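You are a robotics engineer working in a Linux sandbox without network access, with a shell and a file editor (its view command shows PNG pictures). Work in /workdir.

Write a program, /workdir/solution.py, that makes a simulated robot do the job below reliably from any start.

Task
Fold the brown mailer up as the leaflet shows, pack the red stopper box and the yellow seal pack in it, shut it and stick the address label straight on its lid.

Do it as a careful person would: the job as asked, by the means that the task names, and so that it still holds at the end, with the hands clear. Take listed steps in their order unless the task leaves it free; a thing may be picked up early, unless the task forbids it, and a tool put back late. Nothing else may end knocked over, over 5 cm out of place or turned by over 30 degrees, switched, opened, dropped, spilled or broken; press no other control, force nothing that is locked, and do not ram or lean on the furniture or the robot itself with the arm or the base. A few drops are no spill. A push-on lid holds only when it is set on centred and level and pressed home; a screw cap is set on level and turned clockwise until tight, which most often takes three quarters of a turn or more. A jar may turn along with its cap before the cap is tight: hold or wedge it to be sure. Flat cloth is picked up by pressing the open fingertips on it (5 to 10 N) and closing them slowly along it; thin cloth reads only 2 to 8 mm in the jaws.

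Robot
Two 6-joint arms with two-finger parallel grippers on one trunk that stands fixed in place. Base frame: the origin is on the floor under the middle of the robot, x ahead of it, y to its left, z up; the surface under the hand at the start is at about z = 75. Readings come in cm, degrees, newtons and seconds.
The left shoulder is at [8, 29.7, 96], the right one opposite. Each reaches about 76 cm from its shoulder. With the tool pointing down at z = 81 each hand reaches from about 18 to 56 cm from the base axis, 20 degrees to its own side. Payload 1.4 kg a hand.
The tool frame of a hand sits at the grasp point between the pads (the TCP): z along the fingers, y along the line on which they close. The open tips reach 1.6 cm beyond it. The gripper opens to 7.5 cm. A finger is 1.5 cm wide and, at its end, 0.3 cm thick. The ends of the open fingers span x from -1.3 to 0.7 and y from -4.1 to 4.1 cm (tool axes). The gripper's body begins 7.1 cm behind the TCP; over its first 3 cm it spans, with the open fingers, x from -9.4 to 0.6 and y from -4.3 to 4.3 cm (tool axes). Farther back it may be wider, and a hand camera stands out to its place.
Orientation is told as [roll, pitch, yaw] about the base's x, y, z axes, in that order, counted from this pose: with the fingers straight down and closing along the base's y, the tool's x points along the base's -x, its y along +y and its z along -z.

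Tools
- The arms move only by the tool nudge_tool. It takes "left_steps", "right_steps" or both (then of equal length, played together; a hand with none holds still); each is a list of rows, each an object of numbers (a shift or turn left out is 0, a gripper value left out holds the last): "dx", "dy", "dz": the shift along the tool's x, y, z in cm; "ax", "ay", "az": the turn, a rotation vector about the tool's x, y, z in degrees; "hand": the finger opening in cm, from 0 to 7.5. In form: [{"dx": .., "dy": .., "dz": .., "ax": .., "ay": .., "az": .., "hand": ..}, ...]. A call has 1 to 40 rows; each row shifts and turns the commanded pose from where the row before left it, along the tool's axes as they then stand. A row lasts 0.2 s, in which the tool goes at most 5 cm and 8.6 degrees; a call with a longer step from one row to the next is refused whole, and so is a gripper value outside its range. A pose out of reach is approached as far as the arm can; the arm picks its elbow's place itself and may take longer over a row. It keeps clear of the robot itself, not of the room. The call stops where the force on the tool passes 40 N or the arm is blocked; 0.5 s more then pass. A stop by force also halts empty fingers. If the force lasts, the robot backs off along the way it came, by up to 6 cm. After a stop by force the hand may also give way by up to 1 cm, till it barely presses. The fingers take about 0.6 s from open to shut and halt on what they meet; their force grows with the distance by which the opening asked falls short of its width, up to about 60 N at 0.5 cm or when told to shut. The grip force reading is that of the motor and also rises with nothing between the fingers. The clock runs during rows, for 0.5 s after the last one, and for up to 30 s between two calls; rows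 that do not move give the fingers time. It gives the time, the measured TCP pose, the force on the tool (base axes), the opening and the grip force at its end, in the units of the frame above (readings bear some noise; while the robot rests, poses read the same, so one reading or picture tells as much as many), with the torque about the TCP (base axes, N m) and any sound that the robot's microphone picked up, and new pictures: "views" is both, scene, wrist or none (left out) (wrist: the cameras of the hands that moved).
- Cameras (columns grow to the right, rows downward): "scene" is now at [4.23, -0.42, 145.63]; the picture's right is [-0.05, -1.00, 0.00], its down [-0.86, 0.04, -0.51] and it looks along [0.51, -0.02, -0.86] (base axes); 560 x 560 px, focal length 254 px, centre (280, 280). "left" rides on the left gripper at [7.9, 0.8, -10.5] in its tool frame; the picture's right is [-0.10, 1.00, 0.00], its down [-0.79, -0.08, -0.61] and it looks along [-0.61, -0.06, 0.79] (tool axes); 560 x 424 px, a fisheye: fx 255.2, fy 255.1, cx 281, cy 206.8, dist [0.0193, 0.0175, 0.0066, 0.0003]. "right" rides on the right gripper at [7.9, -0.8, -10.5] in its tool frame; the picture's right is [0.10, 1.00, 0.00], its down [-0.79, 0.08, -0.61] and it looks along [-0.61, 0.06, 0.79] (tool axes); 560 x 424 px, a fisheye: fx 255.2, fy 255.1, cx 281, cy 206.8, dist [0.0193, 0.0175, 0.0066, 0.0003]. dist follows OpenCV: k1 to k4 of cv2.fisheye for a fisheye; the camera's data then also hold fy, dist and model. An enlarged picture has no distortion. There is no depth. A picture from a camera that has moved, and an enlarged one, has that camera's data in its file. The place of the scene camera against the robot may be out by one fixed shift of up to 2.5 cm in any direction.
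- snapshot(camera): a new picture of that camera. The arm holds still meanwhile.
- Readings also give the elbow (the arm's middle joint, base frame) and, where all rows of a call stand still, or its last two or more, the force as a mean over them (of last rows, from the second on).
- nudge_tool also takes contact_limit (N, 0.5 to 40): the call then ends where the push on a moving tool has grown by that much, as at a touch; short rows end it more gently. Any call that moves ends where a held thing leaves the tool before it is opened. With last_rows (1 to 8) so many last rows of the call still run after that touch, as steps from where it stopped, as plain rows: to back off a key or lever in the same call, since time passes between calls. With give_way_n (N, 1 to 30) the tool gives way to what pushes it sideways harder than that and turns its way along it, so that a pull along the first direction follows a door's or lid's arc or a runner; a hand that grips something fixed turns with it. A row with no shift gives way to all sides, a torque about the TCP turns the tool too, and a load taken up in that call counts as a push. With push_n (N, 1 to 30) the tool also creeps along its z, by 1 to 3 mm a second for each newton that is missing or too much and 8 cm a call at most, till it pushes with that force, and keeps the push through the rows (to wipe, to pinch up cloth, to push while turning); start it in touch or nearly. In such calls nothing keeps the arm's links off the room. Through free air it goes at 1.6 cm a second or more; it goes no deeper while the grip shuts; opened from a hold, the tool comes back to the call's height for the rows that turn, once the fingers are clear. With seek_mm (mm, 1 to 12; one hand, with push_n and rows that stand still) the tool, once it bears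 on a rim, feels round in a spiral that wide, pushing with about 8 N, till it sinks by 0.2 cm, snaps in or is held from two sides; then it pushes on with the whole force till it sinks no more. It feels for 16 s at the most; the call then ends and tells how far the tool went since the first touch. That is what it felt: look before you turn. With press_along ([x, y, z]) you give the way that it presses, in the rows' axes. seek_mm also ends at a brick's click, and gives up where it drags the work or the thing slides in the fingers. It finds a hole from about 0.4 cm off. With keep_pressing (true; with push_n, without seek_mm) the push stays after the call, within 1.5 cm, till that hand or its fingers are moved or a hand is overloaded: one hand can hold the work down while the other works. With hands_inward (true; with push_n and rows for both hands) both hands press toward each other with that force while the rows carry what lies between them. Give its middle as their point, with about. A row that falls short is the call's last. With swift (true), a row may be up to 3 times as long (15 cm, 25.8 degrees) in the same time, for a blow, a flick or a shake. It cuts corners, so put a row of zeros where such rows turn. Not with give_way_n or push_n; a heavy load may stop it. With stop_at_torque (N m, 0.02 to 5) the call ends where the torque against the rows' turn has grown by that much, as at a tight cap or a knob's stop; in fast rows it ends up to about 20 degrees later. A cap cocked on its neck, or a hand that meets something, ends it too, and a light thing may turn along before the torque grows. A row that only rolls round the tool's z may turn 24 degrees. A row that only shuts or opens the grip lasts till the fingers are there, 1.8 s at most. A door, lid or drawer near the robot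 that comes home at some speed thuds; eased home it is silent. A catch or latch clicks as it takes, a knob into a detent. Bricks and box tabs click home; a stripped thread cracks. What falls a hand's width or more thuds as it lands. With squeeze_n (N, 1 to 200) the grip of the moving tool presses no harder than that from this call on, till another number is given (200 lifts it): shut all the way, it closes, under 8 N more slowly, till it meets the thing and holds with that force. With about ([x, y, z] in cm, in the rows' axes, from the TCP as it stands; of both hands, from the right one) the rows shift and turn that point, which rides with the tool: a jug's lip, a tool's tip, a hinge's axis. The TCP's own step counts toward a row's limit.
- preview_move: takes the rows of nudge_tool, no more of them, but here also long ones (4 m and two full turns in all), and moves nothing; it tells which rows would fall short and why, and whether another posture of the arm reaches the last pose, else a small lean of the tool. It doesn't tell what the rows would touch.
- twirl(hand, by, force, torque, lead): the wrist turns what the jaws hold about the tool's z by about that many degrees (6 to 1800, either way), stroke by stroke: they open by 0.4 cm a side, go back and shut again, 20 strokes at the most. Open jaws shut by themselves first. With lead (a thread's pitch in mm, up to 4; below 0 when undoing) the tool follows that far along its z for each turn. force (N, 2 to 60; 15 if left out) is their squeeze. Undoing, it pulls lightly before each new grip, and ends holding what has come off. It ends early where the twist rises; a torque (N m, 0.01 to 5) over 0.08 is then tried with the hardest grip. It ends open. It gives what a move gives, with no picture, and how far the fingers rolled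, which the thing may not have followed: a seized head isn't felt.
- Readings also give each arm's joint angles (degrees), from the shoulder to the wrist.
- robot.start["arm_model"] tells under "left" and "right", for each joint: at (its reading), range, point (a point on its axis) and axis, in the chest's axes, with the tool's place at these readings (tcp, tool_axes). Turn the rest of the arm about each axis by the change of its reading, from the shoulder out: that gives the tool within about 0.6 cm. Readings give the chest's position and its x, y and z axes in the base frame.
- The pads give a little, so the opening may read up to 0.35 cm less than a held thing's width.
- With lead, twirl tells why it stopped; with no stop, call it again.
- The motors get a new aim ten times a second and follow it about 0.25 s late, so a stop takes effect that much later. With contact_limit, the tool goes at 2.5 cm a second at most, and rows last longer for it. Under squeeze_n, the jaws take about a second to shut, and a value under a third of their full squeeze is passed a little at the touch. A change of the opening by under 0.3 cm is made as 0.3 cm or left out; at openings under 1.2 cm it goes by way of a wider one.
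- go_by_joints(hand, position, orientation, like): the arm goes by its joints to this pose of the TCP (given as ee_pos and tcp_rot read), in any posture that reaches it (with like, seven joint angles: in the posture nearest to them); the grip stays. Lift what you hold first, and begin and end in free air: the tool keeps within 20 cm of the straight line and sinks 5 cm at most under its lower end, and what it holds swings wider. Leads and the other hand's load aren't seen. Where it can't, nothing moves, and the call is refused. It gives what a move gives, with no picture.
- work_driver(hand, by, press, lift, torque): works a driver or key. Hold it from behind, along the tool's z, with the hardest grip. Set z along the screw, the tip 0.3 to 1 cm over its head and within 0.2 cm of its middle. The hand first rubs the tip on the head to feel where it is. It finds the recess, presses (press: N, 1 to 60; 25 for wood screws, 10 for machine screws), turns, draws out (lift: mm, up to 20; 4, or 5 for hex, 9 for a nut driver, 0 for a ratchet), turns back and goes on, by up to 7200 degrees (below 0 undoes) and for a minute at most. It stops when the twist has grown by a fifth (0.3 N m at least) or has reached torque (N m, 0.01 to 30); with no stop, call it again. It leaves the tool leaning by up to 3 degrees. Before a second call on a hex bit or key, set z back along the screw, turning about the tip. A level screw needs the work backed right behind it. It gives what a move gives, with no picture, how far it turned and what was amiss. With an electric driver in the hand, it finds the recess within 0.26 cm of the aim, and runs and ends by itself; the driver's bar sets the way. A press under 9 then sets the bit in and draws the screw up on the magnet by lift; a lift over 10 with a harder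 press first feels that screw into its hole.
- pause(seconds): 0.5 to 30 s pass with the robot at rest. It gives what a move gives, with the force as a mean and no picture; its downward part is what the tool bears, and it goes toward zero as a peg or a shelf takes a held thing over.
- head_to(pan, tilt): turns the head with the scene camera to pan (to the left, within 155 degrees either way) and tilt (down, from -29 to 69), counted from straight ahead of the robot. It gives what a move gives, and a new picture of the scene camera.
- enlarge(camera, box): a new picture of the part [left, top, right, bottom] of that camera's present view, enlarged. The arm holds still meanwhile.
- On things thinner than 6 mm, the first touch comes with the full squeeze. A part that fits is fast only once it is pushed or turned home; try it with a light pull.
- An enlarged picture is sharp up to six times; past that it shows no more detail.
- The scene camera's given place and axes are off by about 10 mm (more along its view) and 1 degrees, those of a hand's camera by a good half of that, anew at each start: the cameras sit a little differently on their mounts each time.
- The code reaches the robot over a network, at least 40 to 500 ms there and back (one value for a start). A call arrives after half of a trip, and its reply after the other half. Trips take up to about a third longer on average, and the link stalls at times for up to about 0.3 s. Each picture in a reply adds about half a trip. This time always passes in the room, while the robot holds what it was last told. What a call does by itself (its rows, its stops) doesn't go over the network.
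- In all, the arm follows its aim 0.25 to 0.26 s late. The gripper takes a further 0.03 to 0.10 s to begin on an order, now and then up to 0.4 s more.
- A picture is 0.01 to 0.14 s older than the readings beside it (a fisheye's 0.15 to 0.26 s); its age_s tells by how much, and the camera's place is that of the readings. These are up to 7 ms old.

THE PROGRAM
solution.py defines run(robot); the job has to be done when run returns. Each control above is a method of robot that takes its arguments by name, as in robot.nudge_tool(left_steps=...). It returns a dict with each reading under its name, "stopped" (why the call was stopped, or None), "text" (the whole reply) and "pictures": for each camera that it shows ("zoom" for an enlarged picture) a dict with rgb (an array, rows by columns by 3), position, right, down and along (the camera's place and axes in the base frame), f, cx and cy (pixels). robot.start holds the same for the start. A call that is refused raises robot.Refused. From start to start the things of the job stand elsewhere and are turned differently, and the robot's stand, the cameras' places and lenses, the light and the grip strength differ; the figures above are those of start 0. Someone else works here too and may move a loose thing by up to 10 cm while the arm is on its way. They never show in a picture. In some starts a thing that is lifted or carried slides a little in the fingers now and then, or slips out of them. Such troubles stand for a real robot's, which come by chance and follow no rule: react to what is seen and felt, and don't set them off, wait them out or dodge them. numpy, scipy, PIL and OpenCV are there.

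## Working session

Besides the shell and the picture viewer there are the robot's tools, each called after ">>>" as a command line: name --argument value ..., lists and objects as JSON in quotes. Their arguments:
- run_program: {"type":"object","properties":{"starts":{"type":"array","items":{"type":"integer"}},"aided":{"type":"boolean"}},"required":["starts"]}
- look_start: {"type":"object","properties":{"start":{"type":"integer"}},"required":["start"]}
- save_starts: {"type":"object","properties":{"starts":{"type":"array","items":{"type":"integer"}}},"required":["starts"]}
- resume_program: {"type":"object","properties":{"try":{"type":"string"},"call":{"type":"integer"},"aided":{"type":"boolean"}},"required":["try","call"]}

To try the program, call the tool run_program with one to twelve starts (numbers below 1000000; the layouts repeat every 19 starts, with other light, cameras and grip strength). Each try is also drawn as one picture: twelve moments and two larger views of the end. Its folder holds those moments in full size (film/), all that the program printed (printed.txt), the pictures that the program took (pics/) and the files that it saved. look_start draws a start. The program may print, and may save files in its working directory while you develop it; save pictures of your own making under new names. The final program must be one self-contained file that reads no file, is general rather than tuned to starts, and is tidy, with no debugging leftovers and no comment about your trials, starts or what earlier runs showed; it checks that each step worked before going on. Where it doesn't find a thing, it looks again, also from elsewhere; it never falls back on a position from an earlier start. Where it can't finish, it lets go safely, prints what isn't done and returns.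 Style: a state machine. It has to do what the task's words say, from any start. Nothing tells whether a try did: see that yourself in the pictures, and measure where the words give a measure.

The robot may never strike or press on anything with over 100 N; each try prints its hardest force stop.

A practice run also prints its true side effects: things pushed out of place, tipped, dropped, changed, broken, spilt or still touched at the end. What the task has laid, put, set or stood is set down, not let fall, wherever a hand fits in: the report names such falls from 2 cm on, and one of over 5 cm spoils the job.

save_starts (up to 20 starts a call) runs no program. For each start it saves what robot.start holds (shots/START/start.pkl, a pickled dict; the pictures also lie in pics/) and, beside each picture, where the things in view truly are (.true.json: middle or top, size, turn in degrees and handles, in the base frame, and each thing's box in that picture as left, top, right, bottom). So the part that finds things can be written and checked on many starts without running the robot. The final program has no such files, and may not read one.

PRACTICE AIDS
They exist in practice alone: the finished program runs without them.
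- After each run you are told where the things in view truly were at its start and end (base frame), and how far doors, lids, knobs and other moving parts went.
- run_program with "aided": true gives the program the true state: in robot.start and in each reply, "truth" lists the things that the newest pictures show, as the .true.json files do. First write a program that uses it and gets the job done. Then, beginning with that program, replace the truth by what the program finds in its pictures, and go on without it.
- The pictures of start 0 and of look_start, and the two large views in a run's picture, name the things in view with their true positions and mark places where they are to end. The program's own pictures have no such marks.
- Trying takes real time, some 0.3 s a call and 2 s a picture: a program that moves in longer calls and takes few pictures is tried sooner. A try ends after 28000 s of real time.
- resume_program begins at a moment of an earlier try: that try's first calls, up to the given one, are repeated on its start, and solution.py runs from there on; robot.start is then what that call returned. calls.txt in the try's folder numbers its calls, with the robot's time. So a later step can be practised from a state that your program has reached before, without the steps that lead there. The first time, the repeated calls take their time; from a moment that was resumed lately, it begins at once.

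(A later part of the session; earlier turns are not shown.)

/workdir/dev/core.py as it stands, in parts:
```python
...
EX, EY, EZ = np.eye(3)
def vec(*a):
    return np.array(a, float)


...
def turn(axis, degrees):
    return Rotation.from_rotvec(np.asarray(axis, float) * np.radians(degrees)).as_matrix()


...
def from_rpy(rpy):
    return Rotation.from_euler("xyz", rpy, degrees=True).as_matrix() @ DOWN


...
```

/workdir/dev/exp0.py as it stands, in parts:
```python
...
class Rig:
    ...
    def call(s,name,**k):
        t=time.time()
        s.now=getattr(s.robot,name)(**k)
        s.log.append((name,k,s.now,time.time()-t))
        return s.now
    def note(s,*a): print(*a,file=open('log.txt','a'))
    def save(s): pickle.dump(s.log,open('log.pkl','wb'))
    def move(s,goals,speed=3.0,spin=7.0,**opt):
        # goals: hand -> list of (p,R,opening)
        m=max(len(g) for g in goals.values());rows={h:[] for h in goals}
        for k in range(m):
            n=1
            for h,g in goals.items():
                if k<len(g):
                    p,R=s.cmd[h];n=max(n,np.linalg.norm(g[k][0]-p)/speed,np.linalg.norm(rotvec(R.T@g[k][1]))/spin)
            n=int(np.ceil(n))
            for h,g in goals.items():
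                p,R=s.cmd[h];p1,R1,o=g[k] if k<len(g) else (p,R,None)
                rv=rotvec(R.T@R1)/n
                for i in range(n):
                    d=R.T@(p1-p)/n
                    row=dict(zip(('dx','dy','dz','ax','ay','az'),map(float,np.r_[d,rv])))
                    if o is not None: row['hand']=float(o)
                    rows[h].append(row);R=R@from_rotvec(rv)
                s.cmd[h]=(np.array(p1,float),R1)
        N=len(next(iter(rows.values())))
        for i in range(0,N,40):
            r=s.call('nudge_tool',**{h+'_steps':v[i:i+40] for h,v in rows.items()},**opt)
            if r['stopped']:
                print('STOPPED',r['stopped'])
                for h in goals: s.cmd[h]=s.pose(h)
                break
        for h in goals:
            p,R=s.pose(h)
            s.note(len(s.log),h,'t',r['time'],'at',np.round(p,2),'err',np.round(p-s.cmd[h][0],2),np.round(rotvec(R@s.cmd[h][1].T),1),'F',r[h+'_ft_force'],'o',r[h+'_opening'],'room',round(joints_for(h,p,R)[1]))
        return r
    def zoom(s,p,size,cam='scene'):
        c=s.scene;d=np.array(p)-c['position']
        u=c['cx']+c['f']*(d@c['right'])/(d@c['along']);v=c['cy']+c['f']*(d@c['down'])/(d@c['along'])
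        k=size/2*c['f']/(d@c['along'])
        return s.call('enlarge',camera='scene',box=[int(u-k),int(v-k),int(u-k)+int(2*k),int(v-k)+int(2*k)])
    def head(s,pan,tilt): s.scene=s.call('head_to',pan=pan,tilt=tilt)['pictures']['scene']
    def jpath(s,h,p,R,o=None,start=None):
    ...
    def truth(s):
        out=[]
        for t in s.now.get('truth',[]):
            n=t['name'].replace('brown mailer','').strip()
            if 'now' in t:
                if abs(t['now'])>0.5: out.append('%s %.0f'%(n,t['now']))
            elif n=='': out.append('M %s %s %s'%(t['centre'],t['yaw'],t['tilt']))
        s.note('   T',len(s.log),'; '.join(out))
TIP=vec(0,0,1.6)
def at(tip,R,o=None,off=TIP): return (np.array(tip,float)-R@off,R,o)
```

```bash
cd /workdir; for s in 16 35 54; do echo $s; grep -v right runs/009_start$s/log.txt | cut -c1-130; done
```

```text
16
3 left t 5.3 at [34.6  13.48 89.71] err [ 0.1  -0.07  0.21] [ 0.4 -0.4  0.1] F [1.7, -1.4, 1.2] o 0.0 room 38
5 left t 11.3 at [34.75 13.27 76.58] err [0. 0. 0.] [0. 0. 0.] F [0.7, 0.2, 0.4] o 0.0 room 58
6 left t 13.4 at [34.67 12.69 76.4 ] err [0.17 1.94 0.4 ] [ 3.1 -0.1  0.5] F [-0.1, 8.0, 8.1] o 0.03 room 60
7 left t 15.1 at [34.4  11.2  77.24] err [-0.1   0.75 -0.77] [2.  0.  0.1] F [-0.1, 0.0, -2.2] o 0.0 room 60
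   T 8 M [43.1, -4.0, 75.2] -89.0 0
9 left t 17.2 at [34.45 10.51 78.45] err [-0.05  0.77 -0.79] [1.9 0.  0.1] F [-1.8, 0.4, 0.2] o 0.0 room 61
   T 10 M [43.1, -4.0, 75.2] -89.0 0
11 left t 19.2 at [34.41  9.28 79.37] err [-0.09  0.63 -0.78] [1.7 0.1 0.1] F [0.9, 0.6, -0.4] o 0.0 room 59
   T 12 M [43.1, -4.0, 75.2] -89.0 0
13 left t 21.9 at [34.52  6.91 80.4 ] err [ 0.02  0.31 -0.3 ] [ 0.9 -0.3  0. ] F [-1.5, -0.2, 0.0] o 0.0 room 58
   T 14 M [43.1, -4.0, 75.2] -89.0 0
15 left t 23.9 at [34.59 13.78 83.96] err [ 0.09  0.23 -0.54] [ 1.1 -0.1  0.1] F [0.4, 0.8, -0.1] o 0.0 room 50
   T 16 M [43.1, -4.0, 75.2] -89.0 0
17 left t 28.6 at [51.95 13.95 76.44] err [0.15 0.4  0.74] [ 1.1 -0.5  0.2] F [2.7, -0.6, 3.3] o 0.0 room 28
18 left t 30.7 at [51.91 11.97 76.5 ] err [0.11 1.22 0.5 ] [ 1.7 -0.3  0.2] F [0.5, 2.8, 2.5] o 0.0 room 23
19 left t 33.0 at [51.64 10.91 77.78] err [-0.16  0.76 -0.87] [ 1.7  0.2 -0. ] F [0.2, 0.0, -0.5] o 0.0 room 20
   T 20 M [43.1, -4.0, 75.1] -89.0 0
21 left t 35.7 at [51.83  9.31 79.69] err [ 0.03  0.66 -0.46] [ 1.4 -0.2  0. ] F [-1.3, 0.2, 0.8] o 0.0 room 14
   T 22 M [43.1, -4.0, 75.1] -89.0 0
23 left t 37.8 at [51.61 13.84 83.64] err [-0.19  0.29 -0.86] [1.3 0.5 0.1] F [-4.5, 0.6, -1.2] o 0.0 room 16
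   T 24 M [43.1, -4.0, 75.1] -89.0 0
35
2 left t 3.6 at [15.09 54.95 97.13] err [ 0.09 -0.05  0.13] [ 0.1  0.2 -0.3] F [-0.3, -2.0, -0.1] o 7.49 room 14
10 left t 18.8 at [34.42 14.04 89.56] err [-0.08  0.12  0.25] [ 0.2 -0.6  0. ] F [3.4, 0.2, 0.6] o 0.0 room 45
12 left t 24.0 at [34.51 13.98 76.07] err [0.01 0.06 0.56] [ 0.  -0.3  0.2] F [-1.7, 0.0, 4.4] o 0.0 room 53
13 left t 25.8 at [34.49 12.59 76.08] err [-0.01  1.47  0.27] [1.1 1.  1.7] F [-0.1, 10.7, 8.4] o 0.0 room 54
14 left t 27.1 at [34.19 11.32 77.38] err [-0.31  0.5  -0.43] [ 1.6  0.1 -0. ] F [0.8, 0.7, -0.3] o 0.0 room 54
   T 15 M [43.1, -3.4, 75.1] -90.0 0
16 left t 28.4 at [34.33 10.35 78.52] err [-0.17  0.24 -0.53] [ 1.1 -0.1  0.2] F [0.5, 0.7, -1.1] o 0.0 room 55
   T 17 M [43.1, -3.4, 75.1] -90.0 0
18 left t 29.7 at [34.42  9.27 79.51] err [-0.08  0.25 -0.45] [0.8 0.  0.2] F [-0.3, 0.8, -0.7] o 0.0 room 56
   T 19 M [43.1, -3.4, 75.1] -90.0 0
20 left t 31.6 at [34.3   7.02 80.37] err [-0.2   0.05 -0.14] [ 0.1  0.3 -0. ] F [-0.5, 0.9, 0.3] o 0.0 room 56
   T 21 M [43.1, -3.4, 75.1] -90.0 0
22 left t 32.8 at [34.39 13.76 84.12] err [-0.11 -0.16 -0.19] [0.4 0.2 0.2] F [1.3, -0.7, -0.8] o 0.0 room 54
   T 23 M [43.1, -3.4, 75.1] -90.0 0
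24 left t 36.7 at [51.86 13.89 76.09] err [ 0.06 -0.03  0.58] [ 0.5 -0.5  0.2] F [0.8, 0.5, 1.5] o 0.0 room 38
25 left t 38.5 at [51.81 12.44 76.14] err [0.01 1.32 0.33] [1.1 0.1 0.9] F [-3.1, 5.4, 1.9] o 0.0 room 37
26 left t 40.4 at [51.62 10.82 77.89] err [-0.18  0.3  -0.57] [ 0.8  0.4 -0. ] F [0.1, 0.6, -0.8] o 0.0 room 34
   T 27 M [43.1, -3.4, 75.1] -90.0 0
28 left t 42.4 at [51.54  9.27 79.37] err [-0.26  0.25 -0.59] [ 0.6  0.5 -0. ] F [-5.2, -0.2, 0.1] o 0.0 room 31
   T 29 M [43.1, -3.4, 75.1] -90.0 0
30 left t 43.7 at [51.54 13.81 83.86] err [-0.26 -0.11 -0.45] [ 0.4  0.6 -0. ] F [5.5, 1.0, -0.9] o 0.0 room 26
   T 31 M [43.1, -3.4, 75.1] -90.0 0
54
3 left t 4.6 at [34.42 13.25 89.71] err [-0.08 -0.03  0.13] [ 0.4 -0.4  0.3] F [-1.2, 0.0, 0.5] o 0.0 room 33
5 left t 9.7 at [34.69 13.3  76.47] err [0.19 0.02 0.69] [ 0.3 -0.4  0.3] F [-0.8, 1.4, 7.3] o 0.0 room 60
6 left t 11.5 at [34.59 12.47 76.54] err [0.09 1.99 0.46] [ 4.4 -0.2  0.3] F [-0.1, 4.5, 4.7] o 0.0 room 56
7 left t 12.9 at [34.48 11.95 77.42] err [-0.02  1.77 -0.66] [ 4.1 -0.1  0.1] F [0.4, 3.4, -1.2] o 0.0 room 55
   T 8 M [43.0, -3.5, 75.1] -90.0 0; left front ear 8
9 left t 14.2 at [34.17 10.01 78.89] err [-0.33  0.54 -0.42] [ 1.8  0.4 -0.2] F [-0.5, -0.7, -0.4] o 0.0 room 53
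   T 10 M [43.0, -3.5, 75.1] -90.0 0
11 left t 15.5 at [34.43  8.82 79.72] err [-0.07  0.44 -0.51] [1.2 0.1 0.1] F [-2.0, 2.2, -0.6] o 0.0 room 51
   T 12 M [43.0, -3.5, 75.1] -90.0 0
13 left t 17.5 at [34.64  6.49 80.85] err [0.14 0.16 0.07] [ 0.5 -0.6  0.1] F [-1.1, 0.9, 0.3] o 0.0 room 49
   T 14 M [43.0, -3.5, 75.1] -90.0 0
15 left t 18.8 at [34.65 13.12 84.55] err [ 0.15 -0.16 -0.03] [ 0.4 -0.2  0.2] F [1.2, -1.6, 0.4] o 0.0 room 43
   T 16 M [43.0, -3.5, 75.1] -90.0 0
17 left t 22.7 at [52.01 13.27 76.55] err [ 0.21 -0.01  0.77] [ 0.6 -0.7  0.3] F [3.3, -0.7, 2.9] o 0.0 room 17
18 left t 24.5 at [52.06 11.95 76.53] err [0.26 1.47 0.45] [ 1.8 -0.2  0.5] F [-6.2, 5.4, 2.4] o 0.0 room 10
19 left t 26.4 at [51.8  11.15 78.09] err [ 0.    1.27 -0.64] [2.  0.3 0.1] F [-1.6, 0.9, -0.5] o 0.0 room 6
   T 20 M [43.0, -3.5, 75.1] -90.0 0
21 left t 28.3 at [51.98  8.78 80.51] err [0.18 0.4  0.28] [ 0.7 -1.   0.1] F [0.4, 0.6, 1.1] o 0.0 room 1
   T 22 M [43.0, -3.5, 75.1] -90.0 0
23 left t 29.8 at [51.47 13.32 83.94] err [-0.33  0.04 -0.64] [0.8 0.9 0.4] F [3.5, -1.2, -0.2] o 0.0 room 5
   T 24 M [43.0, -3.5, 75.1] -90.0 0
```

```bash
cd /workdir; ls runs/009_start35/pics | grep zoom.png | head -7; cat > dev/rect.py <<'E'
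import json,cv2,numpy as np,glob
fs=sorted(glob.glob('runs/009_start35/pics/*zoom.png'))[:5]
S=24
U,V=np.meshgrid(np.arange(34,-16,-1/S),np.arange(27,-27,-1/S),indexing='ij')
P=np.stack([U+43.1,V-3.42,U*0+75.25],-1)
out=None
for f in fs:
    c=json.load(open(f[:-3]+'json'));im=cv2.imread(f)
    d=P-c['position'];z=d@np.array(c['along'])
    x=c['cx']+c['f']*(d@np.array(c['right']))/z-.5;y=c['cy']+c['f']*(d@np.array(c['down']))/z-.5
    w=cv2.remap(im,x.astype('f'),y.astype('f'),cv2.INTER_CUBIC)
    ok=(x>2)&(y>2)&(x<557)&(y<557)
    if out is None: out=w
    else: out[ok]=w[ok]
cv2.imwrite('dev/blank.png',out)
E
python3 dev/rect.py
```

```text
005_zoom.png
006_zoom.png
007_zoom.png
008_zoom.png
009_zoom.png
019_zoom.png
021_zoom.png
```

View /workdir/dev/blank.png

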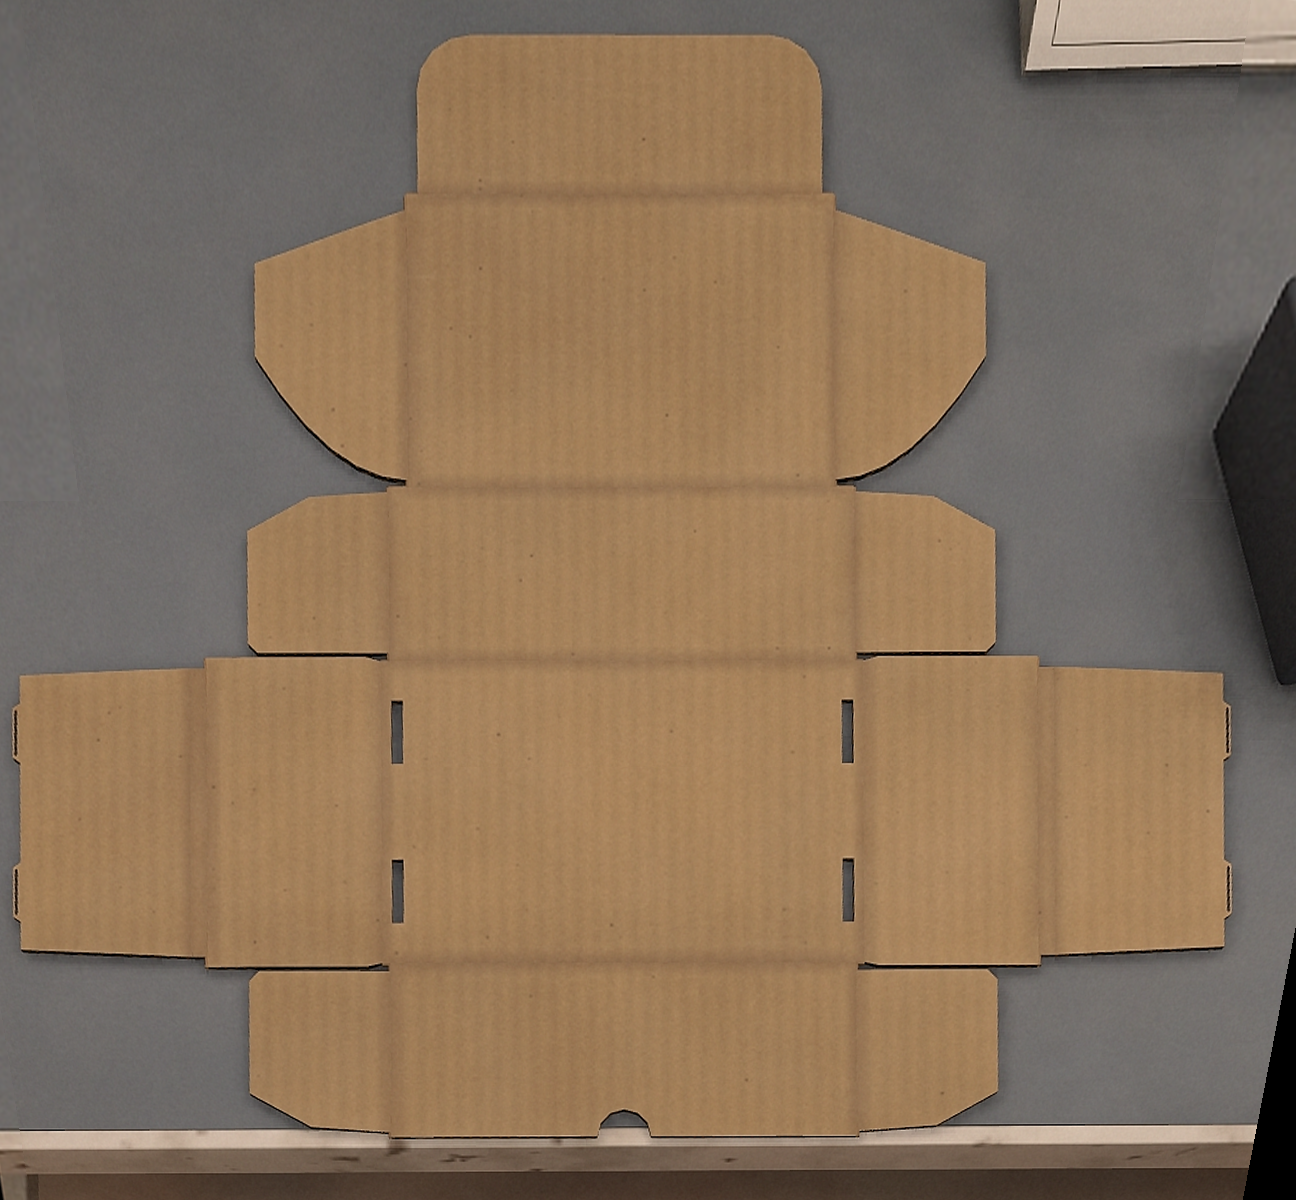

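```bash
cd /workdir/dev
cat > e2.py <<'E'
def run(robot):
    V={216.8:0,290.7:1,226.1:2,272.7:3}[robot.start['pictures']['scene']['f']]
    g=Rig(robot)
    g.head(0,60)
    RR=from_rpy([20,0,0])
    c=vec(43.1,-7,75.25)
    g.move({'right':g.jpath('right',*at(c+vec(0,0,12),RR,0))})
    g.move({'right':[at(c+vec(0,0,1.5),RR,0)]})
    g.move({'right':[at(c+vec(0,0,-4),RR,0)]},speed=0.6)
    g.move({'left':g.jpath('left',*at(vec(36,13,88),from_rpy([-15,0,0]),7.5))})
    for tilt,o,x,inter in [[(12,7.5,34.5,2.5),(12,7.5,51.8,3.5),(25,7.5,43.1,2.5)],[(8,0,34.5,3.0),(25,0,51.8,4),(30,0,43.1,3)]][V]:
        RL=from_rpy([-tilt,0,0]);off=TIP+vec(0,o/2 if o else -0.25,0)
        hinge,L=(6.05,5.6) if x!=43.1 else (6.4,14.5)
        e=hinge+L
        g.note('----',tilt,o,x,inter)
        g.move({'left':[at(vec(x,e+1.2,83),RL,o,off),at(vec(x,e+1.2,76.5),RL,o,off)]})
        g.move({'left':[at(vec(x,e+1.2,74.0),RL,o,off),at(vec(x,e-inter,74.2),RL,o,off)]},speed=0.5)
        def arc(a): 
            t=vec(0,np.cos(np.radians(a)),np.sin(np.radians(a)))
            return at(vec(x,hinge,75.1)+t*(L-inter)+vec(0,0,0.5),turn(EX,0)@RL,o,off)
        a0=0
        for a in (20,40,70) if L<10 else (10,20,40):
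            g.move({'left':[arc(b) for b in np.linspace(a0,a,3)[1:]]},speed=0.8);a0=a
            g.zoom(vec(x,e-2,78),20);g.truth()
        g.move({'left':[at(vec(x,e+2,85),RL,o,off)]})
        g.zoom(vec(x,e-2,78),20);g.truth()
    g.save()
E
cat core.py exp0.py e2.py > ../solution.py
```

```text
(no output)
```

>>> run_program --starts '[16,35]' --aided true

```text
start 16: the program ran to its end; ended at 54 s after 35 calls; force stops 0; side effects: sp mailer is still touched; picture: runs/010_start16/film.png
truly, at the start (base frame, cm): brown mailer middle [43.1, -3.4, 75.1], turned -90.0 degrees; red stopper box middle [47.7, 32.6, 76.4], turned -5.0 degrees; brown mailer inside top [43.5, -3.4, 75.3], turned -90.0 degrees; yellow seal pack middle [66.2, 35.9, 75.9], turned 152.0 degrees; address label middle [50.5, -35.8, 82.5], turned -76.0 degrees; brown mailer right front ear middle [33.5, -15.7, 75.1], turned to -0.0 degrees (shut 90.0, open 0.0); brown mailer left front ear middle [33.5, 8.8, 75.1], turned to -0.0 degrees (shut 90.0, open 0.0); brown mailer front wall middle [33.4, -3.4, 75.1], turned to 0.0 degrees (shut 90.0, open 0.0); brown mailer left wall top middle [43.1, 13.9, 75.1], turned to 0.0 degrees (shut 90.0, open 0.0); brown mailer right outer wall middle [43.1, -16.8, 75.1], turned to 0.0 degrees (shut 90.0, open 0.0); brown mailer left inner wall middle [43.1, 17.7, 75.1], turned to 0.0 degrees (shut 90.0, open 0.0); brown mailer left outer wall middle [43.1, 10.0, 75.1], turned to 0.0 degrees (shut 90.0, open 0.0); brown mailer right wall top middle [43.0, -20.7, 75.1], turned to 0.0 degrees (shut 90.0, open 0.0); brown mailer right inner wall middle [43.0, -24.5, 75.1], turned to 0.0 degrees (shut 90.0, open 0.0);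 brown mailer right back ear middle [52.6, -15.7, 75.1], turned to 0.0 degrees (shut 90.0, open 0.0); brown mailer left back ear middle [52.7, 8.8, 75.1], turned to 0.0 degrees (shut 90.0, open 0.0)
truly, at the end (base frame, cm): brown mailer middle [43.1, -3.4, 75.1], turned -90.0 degrees; red stopper box middle [47.7, 32.6, 76.4], turned -5.0 degrees; brown mailer inside top [43.5, -3.4, 75.3], turned -90.0 degrees; yellow seal pack middle [66.2, 35.9, 75.9], turned 152.0 degrees; address label middle [50.5, -35.8, 82.5], turned -76.0 degrees; brown mailer right outer wall middle [43.1, -16.8, 75.1], turned to 0.0 degrees (shut 90.0, open 0.0); brown mailer back wall middle [52.8, -3.4, 75.1], turned to 0.0 degrees (shut 90.0, open 0.0); brown mailer front wall middle [33.4, -3.4, 75.1], turned to 0.0 degrees (shut 90.0, open 0.0); brown mailer right back ear middle [52.6, -15.7, 75.2], turned to 0.0 degrees (shut 90.0, open 0.0); brown mailer right front ear middle [33.5, -15.6, 75.2], turned to 0.0 degrees (shut 90.0, open 0.0); brown mailer right wall top middle [43.1, -20.7, 75.2], turned to -0.0 degrees (shut 90.0, open 0.0); brown mailer left inner wall middle [43.1, 17.7, 75.2], turned to -0.0 degrees (shut 90.0, open 0.0); brown mailer left outer wall middle [43.1, 10.0, 75.1], turned to 0.0 degrees (shut 90.0, open 0.0); brown mailer right inner wall middle [43.1, -24.5, 75.2], turned to -0.0 degrees (shut 90.0, open 0.0); brown mailer left wall top middle [43.1, 13.9, 75.2], turned to -0.0 degrees (shut 90.0, open 0.0); brown mailer left front ear middle [33.5, 8.8, 75.9], turned to 15.3 degrees (shut 90.0, open 0.0)
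truly, parts that move: brown mailer right front ear turns from 90 (shut) to 0 (open) degrees: -0 at the start, -0 to -0 on the way, 0 at the end; brown mailer left front ear turns from 90 (shut) to 0 (open) degrees: -0 at the start, -0 to 35.7 on the way, 15.3 at the end; brown mailer front wall turns from 90 (shut) to 0 (open) degrees: 0 at the start, 0 to 0 on the way, 0 at the end; brown mailer left wall top turns from 90 (shut) to 0 (open) degrees: 0 at the start, 0 to 0 on the way, -0 at the end; brown mailer right outer wall turns from 90 (shut) to 0 (open) degrees: 0 at the start, 0 to 0 on the way, 0 at the end; brown mailer left inner wall turns from 90 (shut) to 0 (open) degrees: 0 at the start, 0 to 0 on the way, -0 at the end; brown mailer left outer wall turns from 90 (shut) to 0 (open) degrees: 0 at the start, 0 to 0 on the way, 0 at the end; brown mailer right wall top turns from 90 (shut) to 0 (open) degrees: 0 at the start, 0 to 0 on the way, -0 at the end

start 35: the program ran to its end; ended at 44 s after 35 calls; force stops 0; side effects: sp mailer is still touched; picture: runs/010_start35/film.png
truly, at the start (base frame, cm): brown mailer middle [43.1, -3.4, 75.1], turned -90.0 degrees; red stopper box middle [47.7, 32.6, 76.4], turned -5.0 degrees; brown mailer inside top [43.5, -3.4, 75.3], turned -90.0 degrees; yellow seal pack middle [66.2, 35.9, 75.9], turned 152.0 degrees; address label middle [50.5, -35.8, 82.5], turned -76.0 degrees; brown mailer right front ear middle [33.5, -15.7, 75.1], turned to -0.0 degrees (shut 90.0, open 0.0); brown mailer front wall middle [33.4, -3.4, 75.1], turned to 0.0 degrees (shut 90.0, open 0.0); brown mailer right outer wall middle [43.1, -16.8, 75.1], turned to 0.0 degrees (shut 90.0,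 open 0.0); brown mailer right wall top middle [43.0, -20.7, 75.1], turned to 0.0 degrees (shut 90.0, open 0.0); brown mailer right inner wall middle [43.0, -24.5, 75.1], turned to 0.0 degrees (shut 90.0, open 0.0); brown mailer left front ear middle [33.5, 8.8, 75.1], turned to -0.0 degrees (shut 90.0, open 0.0); brown mailer right back ear middle [52.6, -15.7, 75.1], turned to 0.0 degrees (shut 90.0, open 0.0); brown mailer back wall middle [52.8, -3.4, 75.1], turned to -0.0 degrees (shut 90.0, open 0.0); brown mailer left outer wall middle [43.1, 10.0, 75.1], turned to 0.0 degrees (shut 90.0, open 0.0); brown mailer left wall top middle [43.1, 13.9, 75.1], turned to 0.0 degrees (shut 90.0, open 0.0); brown mailer left back ear middle [52.7, 8.8, 75.1], turned to 0.0 degrees (shut 90.0, open 0.0)
truly, at the end (base frame, cm): brown mailer middle [43.1, -3.4, 75.1], turned -90.0 degrees; red stopper box middle [47.7, 32.6, 76.4], turned -5.0 degrees; brown mailer inside top [43.5, -3.4, 75.3], turned -90.0 degrees; yellow seal pack middle [66.2, 35.9, 75.9], turned 152.0 degrees; address label middle [50.5, -35.8, 82.5], turned -76.0 degrees; brown mailer right outer wall middle [43.1, -16.8, 75.1], turned to 0.0 degrees (shut 90.0, open 0.0); brown mailer front wall middle [33.4, -3.4, 75.1], turned to 0.0 degrees (shut 90.0, open 0.0); brown mailer back wall middle [52.8, -3.4, 75.1], turned to 0.0 degrees (shut 90.0, open 0.0); brown mailer left inner wall middle [43.1, 17.7, 75.2], turned to -0.0 degrees (shut 90.0, open 0.0); brown mailer right back ear middle [52.6, -15.7, 75.1], turned to 0.0 degrees (shut 90.0, open 0.0); brown mailer right front ear middle [33.5, -15.6, 75.2], turned to 0.0 degrees (shut 90.0, open 0.0); brown mailer right wall top middle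 [43.1, -20.7, 75.2], turned to -0.0 degrees (shut 90.0, open 0.0); brown mailer left wall top middle [43.1, 13.9, 75.2], turned to -0.0 degrees (shut 90.0, open 0.0); brown mailer left outer wall middle [43.1, 10.0, 75.1], turned to 0.0 degrees (shut 90.0, open 0.0); brown mailer right inner wall middle [43.1, -24.5, 75.2], turned to -0.0 degrees (shut 90.0, open 0.0); brown mailer left front ear middle [33.5, 8.8, 75.6], turned to 9.1 degrees (shut 90.0, open 0.0)
truly, parts that move: brown mailer right front ear turns from 90 (shut) to 0 (open) degrees: -0 at the start, -0 to -0 on the way, 0 at the end; brown mailer front wall turns from 90 (shut) to 0 (open) degrees: 0 at the start, 0 to 0 on the way, 0 at the end; brown mailer right outer wall turns from 90 (shut) to 0 (open) degrees: 0 at the start, 0 to 0 on the way, 0 at the end; brown mailer right wall top turns from 90 (shut) to 0 (open) degrees: 0 at the start, 0 to 0 on the way, -0 at the end; brown mailer right inner wall turns from 90 (shut) to 0 (open) degrees: 0 at the start, 0 to 0 on the way, -0 at the end; brown mailer left front ear turns from 90 (shut) to 0 (open) degrees: -0 at the start, -0 to 22.7 on the way, 9.1 at the end; brown mailer right back ear turns from 90 (shut) to 0 (open) degrees: 0 at the start, 0 to 0 on the way, 0 at the end; brown mailer back wall turns from 90 (shut) to 0 (open) degrees: -0 at the start, -0 to -0 on the way, 0 at the end
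```

```bash
cd /workdir; for s in 16 35; do echo $s; cat runs/010_start$s/log.txt | cut -c1-130; done
```

```text
16
2 right t 3.6 at [42.9  -7.58 88.79] err [-0.2  -0.03  0.04] [-0.4  0.3 -0.2] F [-4.1, -0.9, -0.3] o 0.0 room 30
3 right t 5.3 at [43.15 -7.52 78.42] err [0.05 0.03 0.17] [-0.2 -0.1 -0.2] F [0.6, 0.2, 1.1] o 0.0 room 49
4 right t 8.2 at [43.19 -7.44 76.6 ] err [0.09 0.11 3.85] [ 2.1  1.1 -0.6] F [-3.9, -6.2, 15.2] o 0.0 room 51
5 left t 9.9 at [36.03 13.31 89.83] err [ 0.03 -0.1   0.28] [ 0.3 -0.3  0.1] F [-2.1, 1.0, 0.4] o 7.5 room 34
---- 12 7.5 34.5 2.5
6 left t 11.8 at [34.58  9.46 79.2 ] err [ 0.08 -0.05  0.36] [-0.5 -0.3  0.1] F [0.2, 0.3, 1.0] o 7.5 room 56
7 left t 15.3 at [34.47  8.46 77.06] err [-0.03  2.65  0.52] [ 5.4 -0.4  0.2] F [-0.3, 5.1, 4.3] o 7.5 room 55
8 left t 17.0 at [34.46  8.12 78.1 ] err [-0.04  2.49 -0.9 ] [ 5.2 -0.2  0.1] F [0.5, 4.3, -1.7] o 7.5 room 52
   T 9 M [43.1, -3.4, 75.1] -90.0 0; left front ear 9
10 left t 18.9 at [34.43  7.85 79.04] err [-0.07  2.76 -0.9 ] [ 5.7  0.1 -0.2] F [-0.9, 6.3, -0.2] o 7.5 room 50
   T 11 M [43.1, -3.4, 75.1] -90.0 0; left front ear 21
12 left t 21.2 at [34.45  7.05 80.39] err [-0.05  3.28 -0.47] [ 7.   0.4 -0.3] F [1.5, 5.7, 2.5] o 7.5 room 45
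   T 13 M [43.1, -3.4, 75.1] -90.0 0; left front ear 36
14 left t 23.5 at [34.67 10.21 87.2 ] err [ 0.17 -0.1  -0.14] [ 0.3 -0.3  0. ] F [1.3, -0.5, 0.2] o 7.5 room 39
   T 15 M [43.1, -3.4, 75.1] -90.0 0; left front ear 15
---- 12 7.5 51.8 3.5
16 left t 26.3 at [50.71  9.64 84.68] err [-1.09  0.13  5.84] [0.9 1.5 0.1] F [-1.2, -0.2, 0.6] o 7.5 room 0
17 left t 29.6 at [50.95  7.08 83.05] err [-0.85  2.27  6.51] [ 0.2 -0.1 -0.1] F [-1.1, 0.6, 1.0] o 7.5 room 0
18 left t 31.1 at [50.86  7.09 84.1 ] err [-0.94  2.4   5.44] [-0.  -0.4 -0. ] F [-2.1, 0.8, 0.2] o 7.5 room 0
   T 19 M [43.1, -3.4, 75.1] -90.0 0
20 left t 33.2 at [50.84  6.73 85.08] err [-0.96  2.41  5.79] [-0.3 -1.2 -0.1] F [-0.2, 0.0, 1.3] o 7.5 room 0
   T 21 M [43.1, -3.4, 75.1] -90.0 0
22 left t 34.9 at [50.84  6.73 85.06] err [-0.96  3.3   5.14] [-0.3 -1.1 -0.1] F [-0.1, 0.8, 0.2] o 7.5 room 0
   T 23 M [43.1, -3.4, 75.1] -90.0 0
24 left t 37.4 at [50.45 12.32 90.94] err [-1.35  2.01  3.6 ] [-0.1 -1.   0.4] F [-1.0, -0.2, -0.1] o 7.5 room -1
   T 25 M [43.1, -3.4, 75.1] -90.0 0; left front ear 15
---- 25 7.5 43.1 2.5
26 left t 40.5 at [41.77 21.3  83.  ] err [-1.33  1.92  3.47] [ 0.1 -1.   0.2] F [-0.2, -0.4, 0.7] o 7.5 room 42
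27 left t 44.0 at [41.6 17.8 80.6] err [-1.5   2.12  3.37] [-0.2 -0.5  0.1] F [-0.2, 0.2, 0.4] o 7.5 room 48
28 left t 46.1 at [41.56 17.65 83.65] err [-1.54  2.15  2.93] [-0.2 -0.2  0.1] F [-0.4, 0.7, -0.5] o 7.5 room 42
   T 29 M [43.1, -3.4, 75.1] -90.0 0; left front ear 15
30 left t 48.4 at [41.54 17.03 85.65] err [-1.56  2.08  2.91] [-0.2 -0.1  0.1] F [-2.4, 1.7, 0.1] o 7.5 room 39
   T 31 M [43.1, -3.4, 75.1] -90.0 0; left front ear 15
32 left t 51.0 at [41.52 14.95 89.34] err [-1.58  2.08  2.99] [-0.5 -0.1  0.1] F [-1.0, 1.1, -1.3] o 7.5 room 33
   T 33 M [43.1, -3.4, 75.1] -90.0 0; left front ear 15
34 left t 53.1 at [41.49 22.26 90.99] err [-1.61  2.08  2.96] [0.1 0.1 0.2] F [-0.9, -0.7, -0.8] o 7.5 room 25
   T 35 M [43.1, -3.4, 75.1] -90.0 0; left front ear 15
35
2 right t 3.0 at [42.86 -7.51 88.91] err [-0.24  0.04  0.16] [-0.3  0.3 -0.4] F [-1.2, -0.1, 0.2] o 0.0 room 30
3 right t 4.4 at [43.08 -7.48 78.38] err [-0.02  0.07  0.13] [-0.1 -0.2 -0.4] F [-0.5, 0.4, 1.1] o 0.0 room 49
4 right t 6.9 at [43.11 -7.38 76.57] err [0.01 0.17 3.82] [ 2.3  1.2 -0.8] F [-5.5, -5.8, 15.7] o 0.0 room 52
5 left t 10.5 at [35.98 13.37 89.77] err [-0.02 -0.04  0.22] [ 0.  -0.4  0.1] F [1.6, -0.6, -0.2] o 7.49 room 34
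---- 8 0 34.5 3.0
6 left t 12.1 at [34.59 13.26 78.17] err [ 0.09 -0.06  0.12] [-0.3 -0.3 -0. ] F [0.1, 0.1, 1.4] o 0.0 room 56
7 left t 15.5 at [34.59 11.96 76.59] err [0.09 2.84 0.84] [ 5.6 -0.3  0.1] F [0.4, 8.2, 6.0] o 0.0 room 54
8 left t 16.9 at [34.59 11.91 77.35] err [ 0.09  2.95 -0.69] [ 6.1 -0.3 -0.1] F [1.7, 6.4, -0.8] o 0.0 room 52
   T 9 M [43.1, -3.4, 75.1] -90.0 0; left front ear 7
10 left t 17.9 at [34.58 11.75 78.07] err [ 0.08  3.24 -0.75] [ 6.8 -0.3 -0.1] F [1.4, 8.1, -0.1] o 0.0 room 50
   T 11 M [43.1, -3.4, 75.1] -90.0 0; left front ear 14
12 left t 19.0 at [34.58 11.38 78.92] err [ 0.08  3.97 -0.67] [ 8.6 -0.2 -0.1] F [1.8, 8.9, 1.7] o 0.0 room 47
   T 13 M [43.1, -3.4, 75.1] -90.0 0; left front ear 23
14 left t 20.5 at [34.53 14.13 86.36] err [ 0.03  0.01 -0.19] [ 0.4 -0.1  0.1] F [1.5, -1.1, -0.8] o 0.0 room 38
   T 15 M [43.1, -3.4, 75.1] -90.0 0; left front ear 9
---- 25 0 51.8 4
16 left t 23.0 at [51.87 13.64 78.2 ] err [ 0.07 -0.11  0.36] [ 0.3 -0.3 -0.1] F [0.2, -0.2, 0.3] o 0.0 room 30
17 left t 26.8 at [51.94 12.05 76.37] err [0.14 3.5  0.83] [4.4 0.8 1.2] F [-6.4, 9.5, 5.1] o 0.0 room 23
18 left t 28.1 at [51.96 12.05 76.5 ] err [ 0.16  3.59 -0.99] [5.4 0.5 1. ] F [-1.0, 7.4, 0.0] o 0.0 room 22
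   T 19 M [43.1, -3.4, 75.1] -90.0 0
20 left t 29.2 at [51.95 12.03 76.76] err [ 0.15  3.85 -1.21] [6.  0.5 0.9] F [0.2, 7.4, -0.2] o 0.0 room 21
   T 21 M [43.1, -3.4, 75.1] -90.0 0; left back ear 2
22 left t 30.3 at [51.96 11.91 77.24] err [ 0.16  4.41 -1.21] [7.  0.8 1.1] F [-1.8, 7.8, 0.9] o 0.0 room 19
   T 23 M [43.1, -3.4, 75.1] -90.0 0; left back ear 7
24 left t 31.8 at [51.6  14.54 85.67] err [-0.2  -0.01 -0.67] [ 0.5  0.8 -0. ] F [-2.6, -1.0, -0.4] o 0.0 room 16
   T 25 M [43.1, -3.4, 75.1] -90.0 0
---- 30 0 43.1 3
26 left t 34.1 at [43.3  23.09 77.91] err [ 0.2  -0.03  0.15] [0.5 0.  0. ] F [0.0, 0.4, 0.5] o 0.0 room 46
27 left t 37.4 at [43.58 21.56 76.23] err [0.48 2.64 0.77] [ 3.5 -0.5  1.3] F [0.2, 10.3, 7.0] o 0.0 room 51
28 left t 39.2 at [42.94 19.01 78.49] err [-0.16  0.27 -0.37] [ 1.4  0.2 -0.5] F [0.8, 0.1, -1.5] o 0.0 room 48
   T 29 M [43.1, -3.4, 75.1] -90.0 0; left front ear 9
30 left t 40.7 at [42.82 18.56 80.41] err [-0.28  0.34 -0.38] [ 1.4  0.5 -0.1] F [0.4, -0.5, 0.2] o 0.0 room 45
   T 31 M [43.1, -3.4, 75.1] -90.0 0; left front ear 9
32 left t 42.6 at [42.91 16.36 83.82] err [-0.19  0.13 -0.43] [ 1.2  0.4 -0.1] F [-0.3, -0.2, -0.7] o 0.0 room 41
   T 33 M [43.1, -3.4, 75.1] -90.0 0; left front ear 9
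34 left t 43.9 at [42.96 23.65 86.02] err [-0.14 -0.27 -0.24] [ 0.6  0.4 -0. ] F [-1.1, -0.6, -0.2] o 0.0 room 31
   T 35 M [43.1, -3.4, 75.1] -90.0 0; left front ear 9
```

```bash
cd /workdir/dev
python3 - <<'E'
s=open('exp0.py').read()
s=s.replace("            if r['stopped']:\n                print('STOPPED',r['stopped'])","            short=[v for k,v in r.items() if 'out of reach' in k]\n            if r['stopped'] or short:\n                print('STOPPED',len(s.log),r['stopped'],short)")
open('exp0.py','w').write(s)
E
cat > e2.py <<'E'
def run(robot):
    V={216.8:0,290.7:1,226.1:2,272.7:3}[robot.start['pictures']['scene']['f']]
    g=Rig(robot)
    g.head(0,60)
    RR=from_rpy([25,0,0])
    c=vec(43.1,-11,75.25) if V==0 else vec(41,-12.5,75.25)
    if V: RR=from_rpy([35,0,0])
    g.move({'right':g.jpath('right',*at(c+vec(0,0,12),RR,0))})
    g.move({'right':[at(c+vec(0,0,1.5),RR,0)]})
    g.move({'right':[at(c+vec(0,0,-4),RR,0)]},speed=0.6)
    if V==0: H,out,L,R=vec(34.5,6.05,75.1),EY,5.6,from_rpy([-12,0,0])
    else: H,out,L,R=vec(36.95,3,75.1),-EX,7.0,turn(EY,-10)@from_rpy([0,0,-90])
    def P(r,a,dx=0,dz=0): 
        return at(H+out*(r*np.cos(np.radians(a))+dx)+EZ*(r*np.sin(np.radians(a))+dz),R,0)
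    def look(): g.zoom(H+EZ*2,24);g.truth()
    g.move({'left':g.jpath('left',*P(L,0,1.5,12))})
    g.move({'left':[P(L,0,1.5,1.4)]})
    g.move({'left':[P(L,0,1.5,-1.1),P(L,0,-2.7,-0.9)]},speed=0.5)
    g.move({'left':[P(L,10,-2.7,0.9),P(L,20,-2.7,0.9),P(L,30,-2.4,0.9)]},speed=0.6);look()
    g.move({'left':[P(L,30,3,0.9)]});look()
    # under it, with the tip
    g.move({'left':[P(L,0,3,0.5),P(L,0,0.5,0.3)]},speed=1)
    a0=5
    for a in (60,90,115,140,165):
        g.move({'left':[P(L-1.8,b) for b in np.linspace(a0,a,6)]},speed=1);look()
        if a==140: g.call('pause',seconds=6);look()
        a0=max(a/3-10,5)
        g.move({'left':[P(L-1.8,b) for b in np.linspace(a,a0,6)]+[P(L+1,a0)]},speed=1.5);look()
    g.call('pause',seconds=10);look()
    g.save()
E
cat core.py exp0.py e2.py > ../solution.py
```

```text
(no output)
```

>>> run_program --starts '[16,35]' --aided true

```text
start 16: the program ran to its end; ended at 78 s after 36 calls; force stops 0; side effects: sp mailer is still touched; picture: runs/011_start16/film.png
truly, at the start (base frame, cm): brown mailer middle [43.1, -3.4, 75.1], turned -90.0 degrees; red stopper box middle [47.7, 32.6, 76.4], turned -5.0 degrees; brown mailer inside top [43.5, -3.4, 75.3], turned -90.0 degrees; yellow seal pack middle [66.2, 35.9, 75.9], turned 152.0 degrees; address label middle [50.5, -35.8, 82.5], turned -76.0 degrees; brown mailer right front ear middle [33.5, -15.7, 75.1], turned to -0.0 degrees (shut 90.0, open 0.0); brown mailer left front ear middle [33.5, 8.8, 75.1], turned to -0.0 degrees (shut 90.0, open 0.0); brown mailer front wall middle [33.4, -3.4, 75.1], turned to 0.0 degrees (shut 90.0, open 0.0); brown mailer left wall top middle [43.1, 13.9, 75.1], turned to 0.0 degrees (shut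 90.0, open 0.0); brown mailer right outer wall middle [43.1, -16.8, 75.1], turned to 0.0 degrees (shut 90.0, open 0.0); brown mailer left inner wall middle [43.1, 17.7, 75.1], turned to 0.0 degrees (shut 90.0, open 0.0); brown mailer left outer wall middle [43.1, 10.0, 75.1], turned to 0.0 degrees (shut 90.0, open 0.0); brown mailer right wall top middle [43.0, -20.7, 75.1], turned to 0.0 degrees (shut 90.0, open 0.0); brown mailer right inner wall middle [43.0, -24.5, 75.1], turned to 0.0 degrees (shut 90.0, open 0.0); brown mailer right back ear middle [52.6, -15.7, 75.1], turned to 0.0 degrees (shut 90.0, open 0.0); brown mailer left back ear middle [52.7, 8.8, 75.1], turned to 0.0 degrees (shut 90.0, open 0.0)
truly, at the end (base frame, cm): brown mailer middle [43.1, -3.3, 75.1], turned -90.0 degrees; red stopper box middle [47.7, 32.6, 76.4], turned -5.0 degrees; brown mailer inside top [43.5, -3.3, 75.3], turned -90.0 degrees; yellow seal pack middle [66.2, 35.9, 75.9], turned 152.0 degrees; address label middle [50.5, -35.8, 82.5], turned -76.0 degrees; brown mailer right outer wall middle [43.1, -16.7, 75.2], turned to 0.0 degrees (shut 90.0, open 0.0); brown mailer left front ear middle [33.5, 8.9, 75.5], turned to 6.5 degrees (shut 90.0, open 0.0); brown mailer right wall top middle [43.1, -20.6, 75.2], turned to -0.0 degrees (shut 90.0, open 0.0); brown mailer right back ear middle [52.7, -15.5, 75.2], turned to 0.0 degrees (shut 90.0, open 0.0); brown mailer left outer wall middle [43.1, 10.1, 75.1], turned to -0.0 degrees (shut 90.0, open 0.0); brown mailer right front ear middle [33.6, -15.6, 75.2], turned to 0.0 degrees (shut 90.0, open 0.0); brown mailer left wall top middle [43.1, 14.0, 75.1], turned to -0.0 degrees (shut 90.0, open 0.0); brown mailer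 back wall middle [52.8, -3.3, 75.1], turned to 0.0 degrees (shut 90.0, open 0.0); brown mailer left inner wall middle [43.1, 17.8, 75.2], turned to -0.0 degrees (shut 90.0, open 0.0); brown mailer front wall middle [33.4, -3.3, 75.1], turned to 0.0 degrees (shut 90.0, open 0.0); brown mailer right inner wall middle [43.1, -24.4, 75.2], turned to -0.0 degrees (shut 90.0, open 0.0)
truly, parts that move: brown mailer right front ear turns from 90 (shut) to 0 (open) degrees: -0 at the start, -0 to -0 on the way, 0 at the end; brown mailer left front ear turns from 90 (shut) to 0 (open) degrees: -0 at the start, -0 to 25.4 on the way, 6.5 at the end; brown mailer front wall turns from 90 (shut) to 0 (open) degrees: 0 at the start, 0 to 0 on the way, 0 at the end; brown mailer left wall top turns from 90 (shut) to 0 (open) degrees: 0 at the start, 0 to 0 on the way, -0 at the end; brown mailer right outer wall turns from 90 (shut) to 0 (open) degrees: 0 at the start, 0 to 0 on the way, 0 at the end; brown mailer left inner wall turns from 90 (shut) to 0 (open) degrees: 0 at the start, 0 to 0 on the way, -0 at the end; brown mailer left outer wall turns from 90 (shut) to 0 (open) degrees: 0 at the start, 0 to 0 on the way, -0 at the end; brown mailer right wall top turns from 90 (shut) to 0 (open) degrees: 0 at the start, 0 to 0 on the way, -0 at the end

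start 35: the program ran to its end; ended at 72 s after 36 calls; force stops 0; side effects: sp mailer is still touched; picture: runs/011_start35/film.png
truly, at the start (base frame, cm): brown mailer middle [43.1, -3.4, 75.1], turned -90.0 degrees; red stopper box middle [47.7, 32.6, 76.4], turned -5.0 degrees; brown mailer inside top [43.5, -3.4, 75.3], turned -90.0 degrees; yellow seal pack middle [66.2, 35.9, 75.9], turned 152.0 degrees; address label middle [50.5, -35.8, 82.5], turned -76.0 degrees; brown mailer right front ear middle [33.5, -15.7, 75.1], turned to -0.0 degrees (shut 90.0, open 0.0); brown mailer front wall middle [33.4, -3.4, 75.1], turned to 0.0 degrees (shut 90.0, open 0.0); brown mailer right outer wall middle [43.1, -16.8, 75.1], turned to 0.0 degrees (shut 90.0, open 0.0); brown mailer right wall top middle [43.0, -20.7, 75.1], turned to 0.0 degrees (shut 90.0, open 0.0); brown mailer right inner wall middle [43.0, -24.5, 75.1], turned to 0.0 degrees (shut 90.0, open 0.0); brown mailer left front ear middle [33.5, 8.8, 75.1], turned to -0.0 degrees (shut 90.0, open 0.0); brown mailer right back ear middle [52.6, -15.7, 75.1], turned to 0.0 degrees (shut 90.0, open 0.0); brown mailer back wall middle [52.8, -3.4, 75.1], turned to -0.0 degrees (shut 90.0, open 0.0); brown mailer left outer wall middle [43.1, 10.0, 75.1], turned to 0.0 degrees (shut 90.0, open 0.0); brown mailer left wall top middle [43.1, 13.9, 75.1], turned to 0.0 degrees (shut 90.0, open 0.0); brown mailer left back ear middle [52.7, 8.8, 75.1], turned to 0.0 degrees (shut 90.0, open 0.0)
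truly, at the end (base frame, cm): brown mailer middle [43.2, -3.2, 75.1], turned -91.0 degrees; red stopper box middle [47.7, 32.6, 76.4], turned -5.0 degrees; brown mailer inside top [43.6, -3.2, 75.3], turned -91.0 degrees; yellow seal pack middle [66.2, 35.9, 75.9], turned 152.0 degrees; address label middle [50.5, -35.8, 82.5], turned -76.0 degrees; brown mailer right outer wall middle [43.1, -16.6, 75.2], turned to 0.0 degrees (shut 90.0, open 0.0); brown mailer right wall top middle [43.1, -20.5, 75.2], turned to -0.0 degrees (shut 90.0, open 0.0); brown mailer right front ear middle [33.5, -15.4, 75.2], turned to 0.0 degrees (shut 90.0, open 0.0); brown mailer front wall middle [33.6, -3.1, 75.2], turned to 0.0 degrees (shut 90.0, open 0.0); brown mailer left front ear middle [33.8, 9.1, 75.2], turned to -0.0 degrees (shut 90.0, open 0.0); brown mailer right inner wall middle [43.0, -24.3, 75.2], turned to -0.0 degrees (shut 90.0, open 0.0); brown mailer right back ear middle [52.7, -15.5, 75.2], turned to 0.0 degrees (shut 90.0, open 0.0); brown mailer back wall middle [52.9, -3.3, 75.2], turned to 0.0 degrees (shut 90.0, open 0.0); brown mailer left outer wall middle [43.3, 10.2, 75.2], turned to -0.0 degrees (shut 90.0, open 0.0); brown mailer left wall top middle [43.4, 14.1, 75.2], turned to -0.0 degrees (shut 90.0, open 0.0); brown mailer left inner wall middle [43.4, 17.9, 75.2], turned to -0.0 degrees (shut 90.0, open 0.0)
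truly, parts that move: brown mailer right front ear turns from 90 (shut) to 0 (open) degrees: -0 at the start, -0 to -0 on the way, 0 at the end; brown mailer front wall turns from 90 (shut) to 0 (open) degrees: 0 at the start, 0 to 0 on the way, 0 at the end; brown mailer right outer wall turns from 90 (shut) to 0 (open) degrees: 0 at the start, 0 to 0 on the way, 0 at the end; brown mailer right wall top turns from 90 (shut) to 0 (open) degrees: 0 at the start, 0 to 0 on the way, -0 at the end; brown mailer right inner wall turns from 90 (shut) to 0 (open) degrees: 0 at the start, 0 to 0 on the way, -0 at the end; brown mailer left front ear turns from 90 (shut) to 0 (open) degrees: -0 at the start, -0 to -0 on the way, -0 at the end; brown mailer right back ear turns from 90 (shut) to 0 (open) degrees: 0 at the start, 0 to 0 on the way, 0 at the end; brown mailer back wall turns from 90 (shut) to 0 (open) degrees: -0 at the start, -0 to -0 on the way, 0 at the end
```

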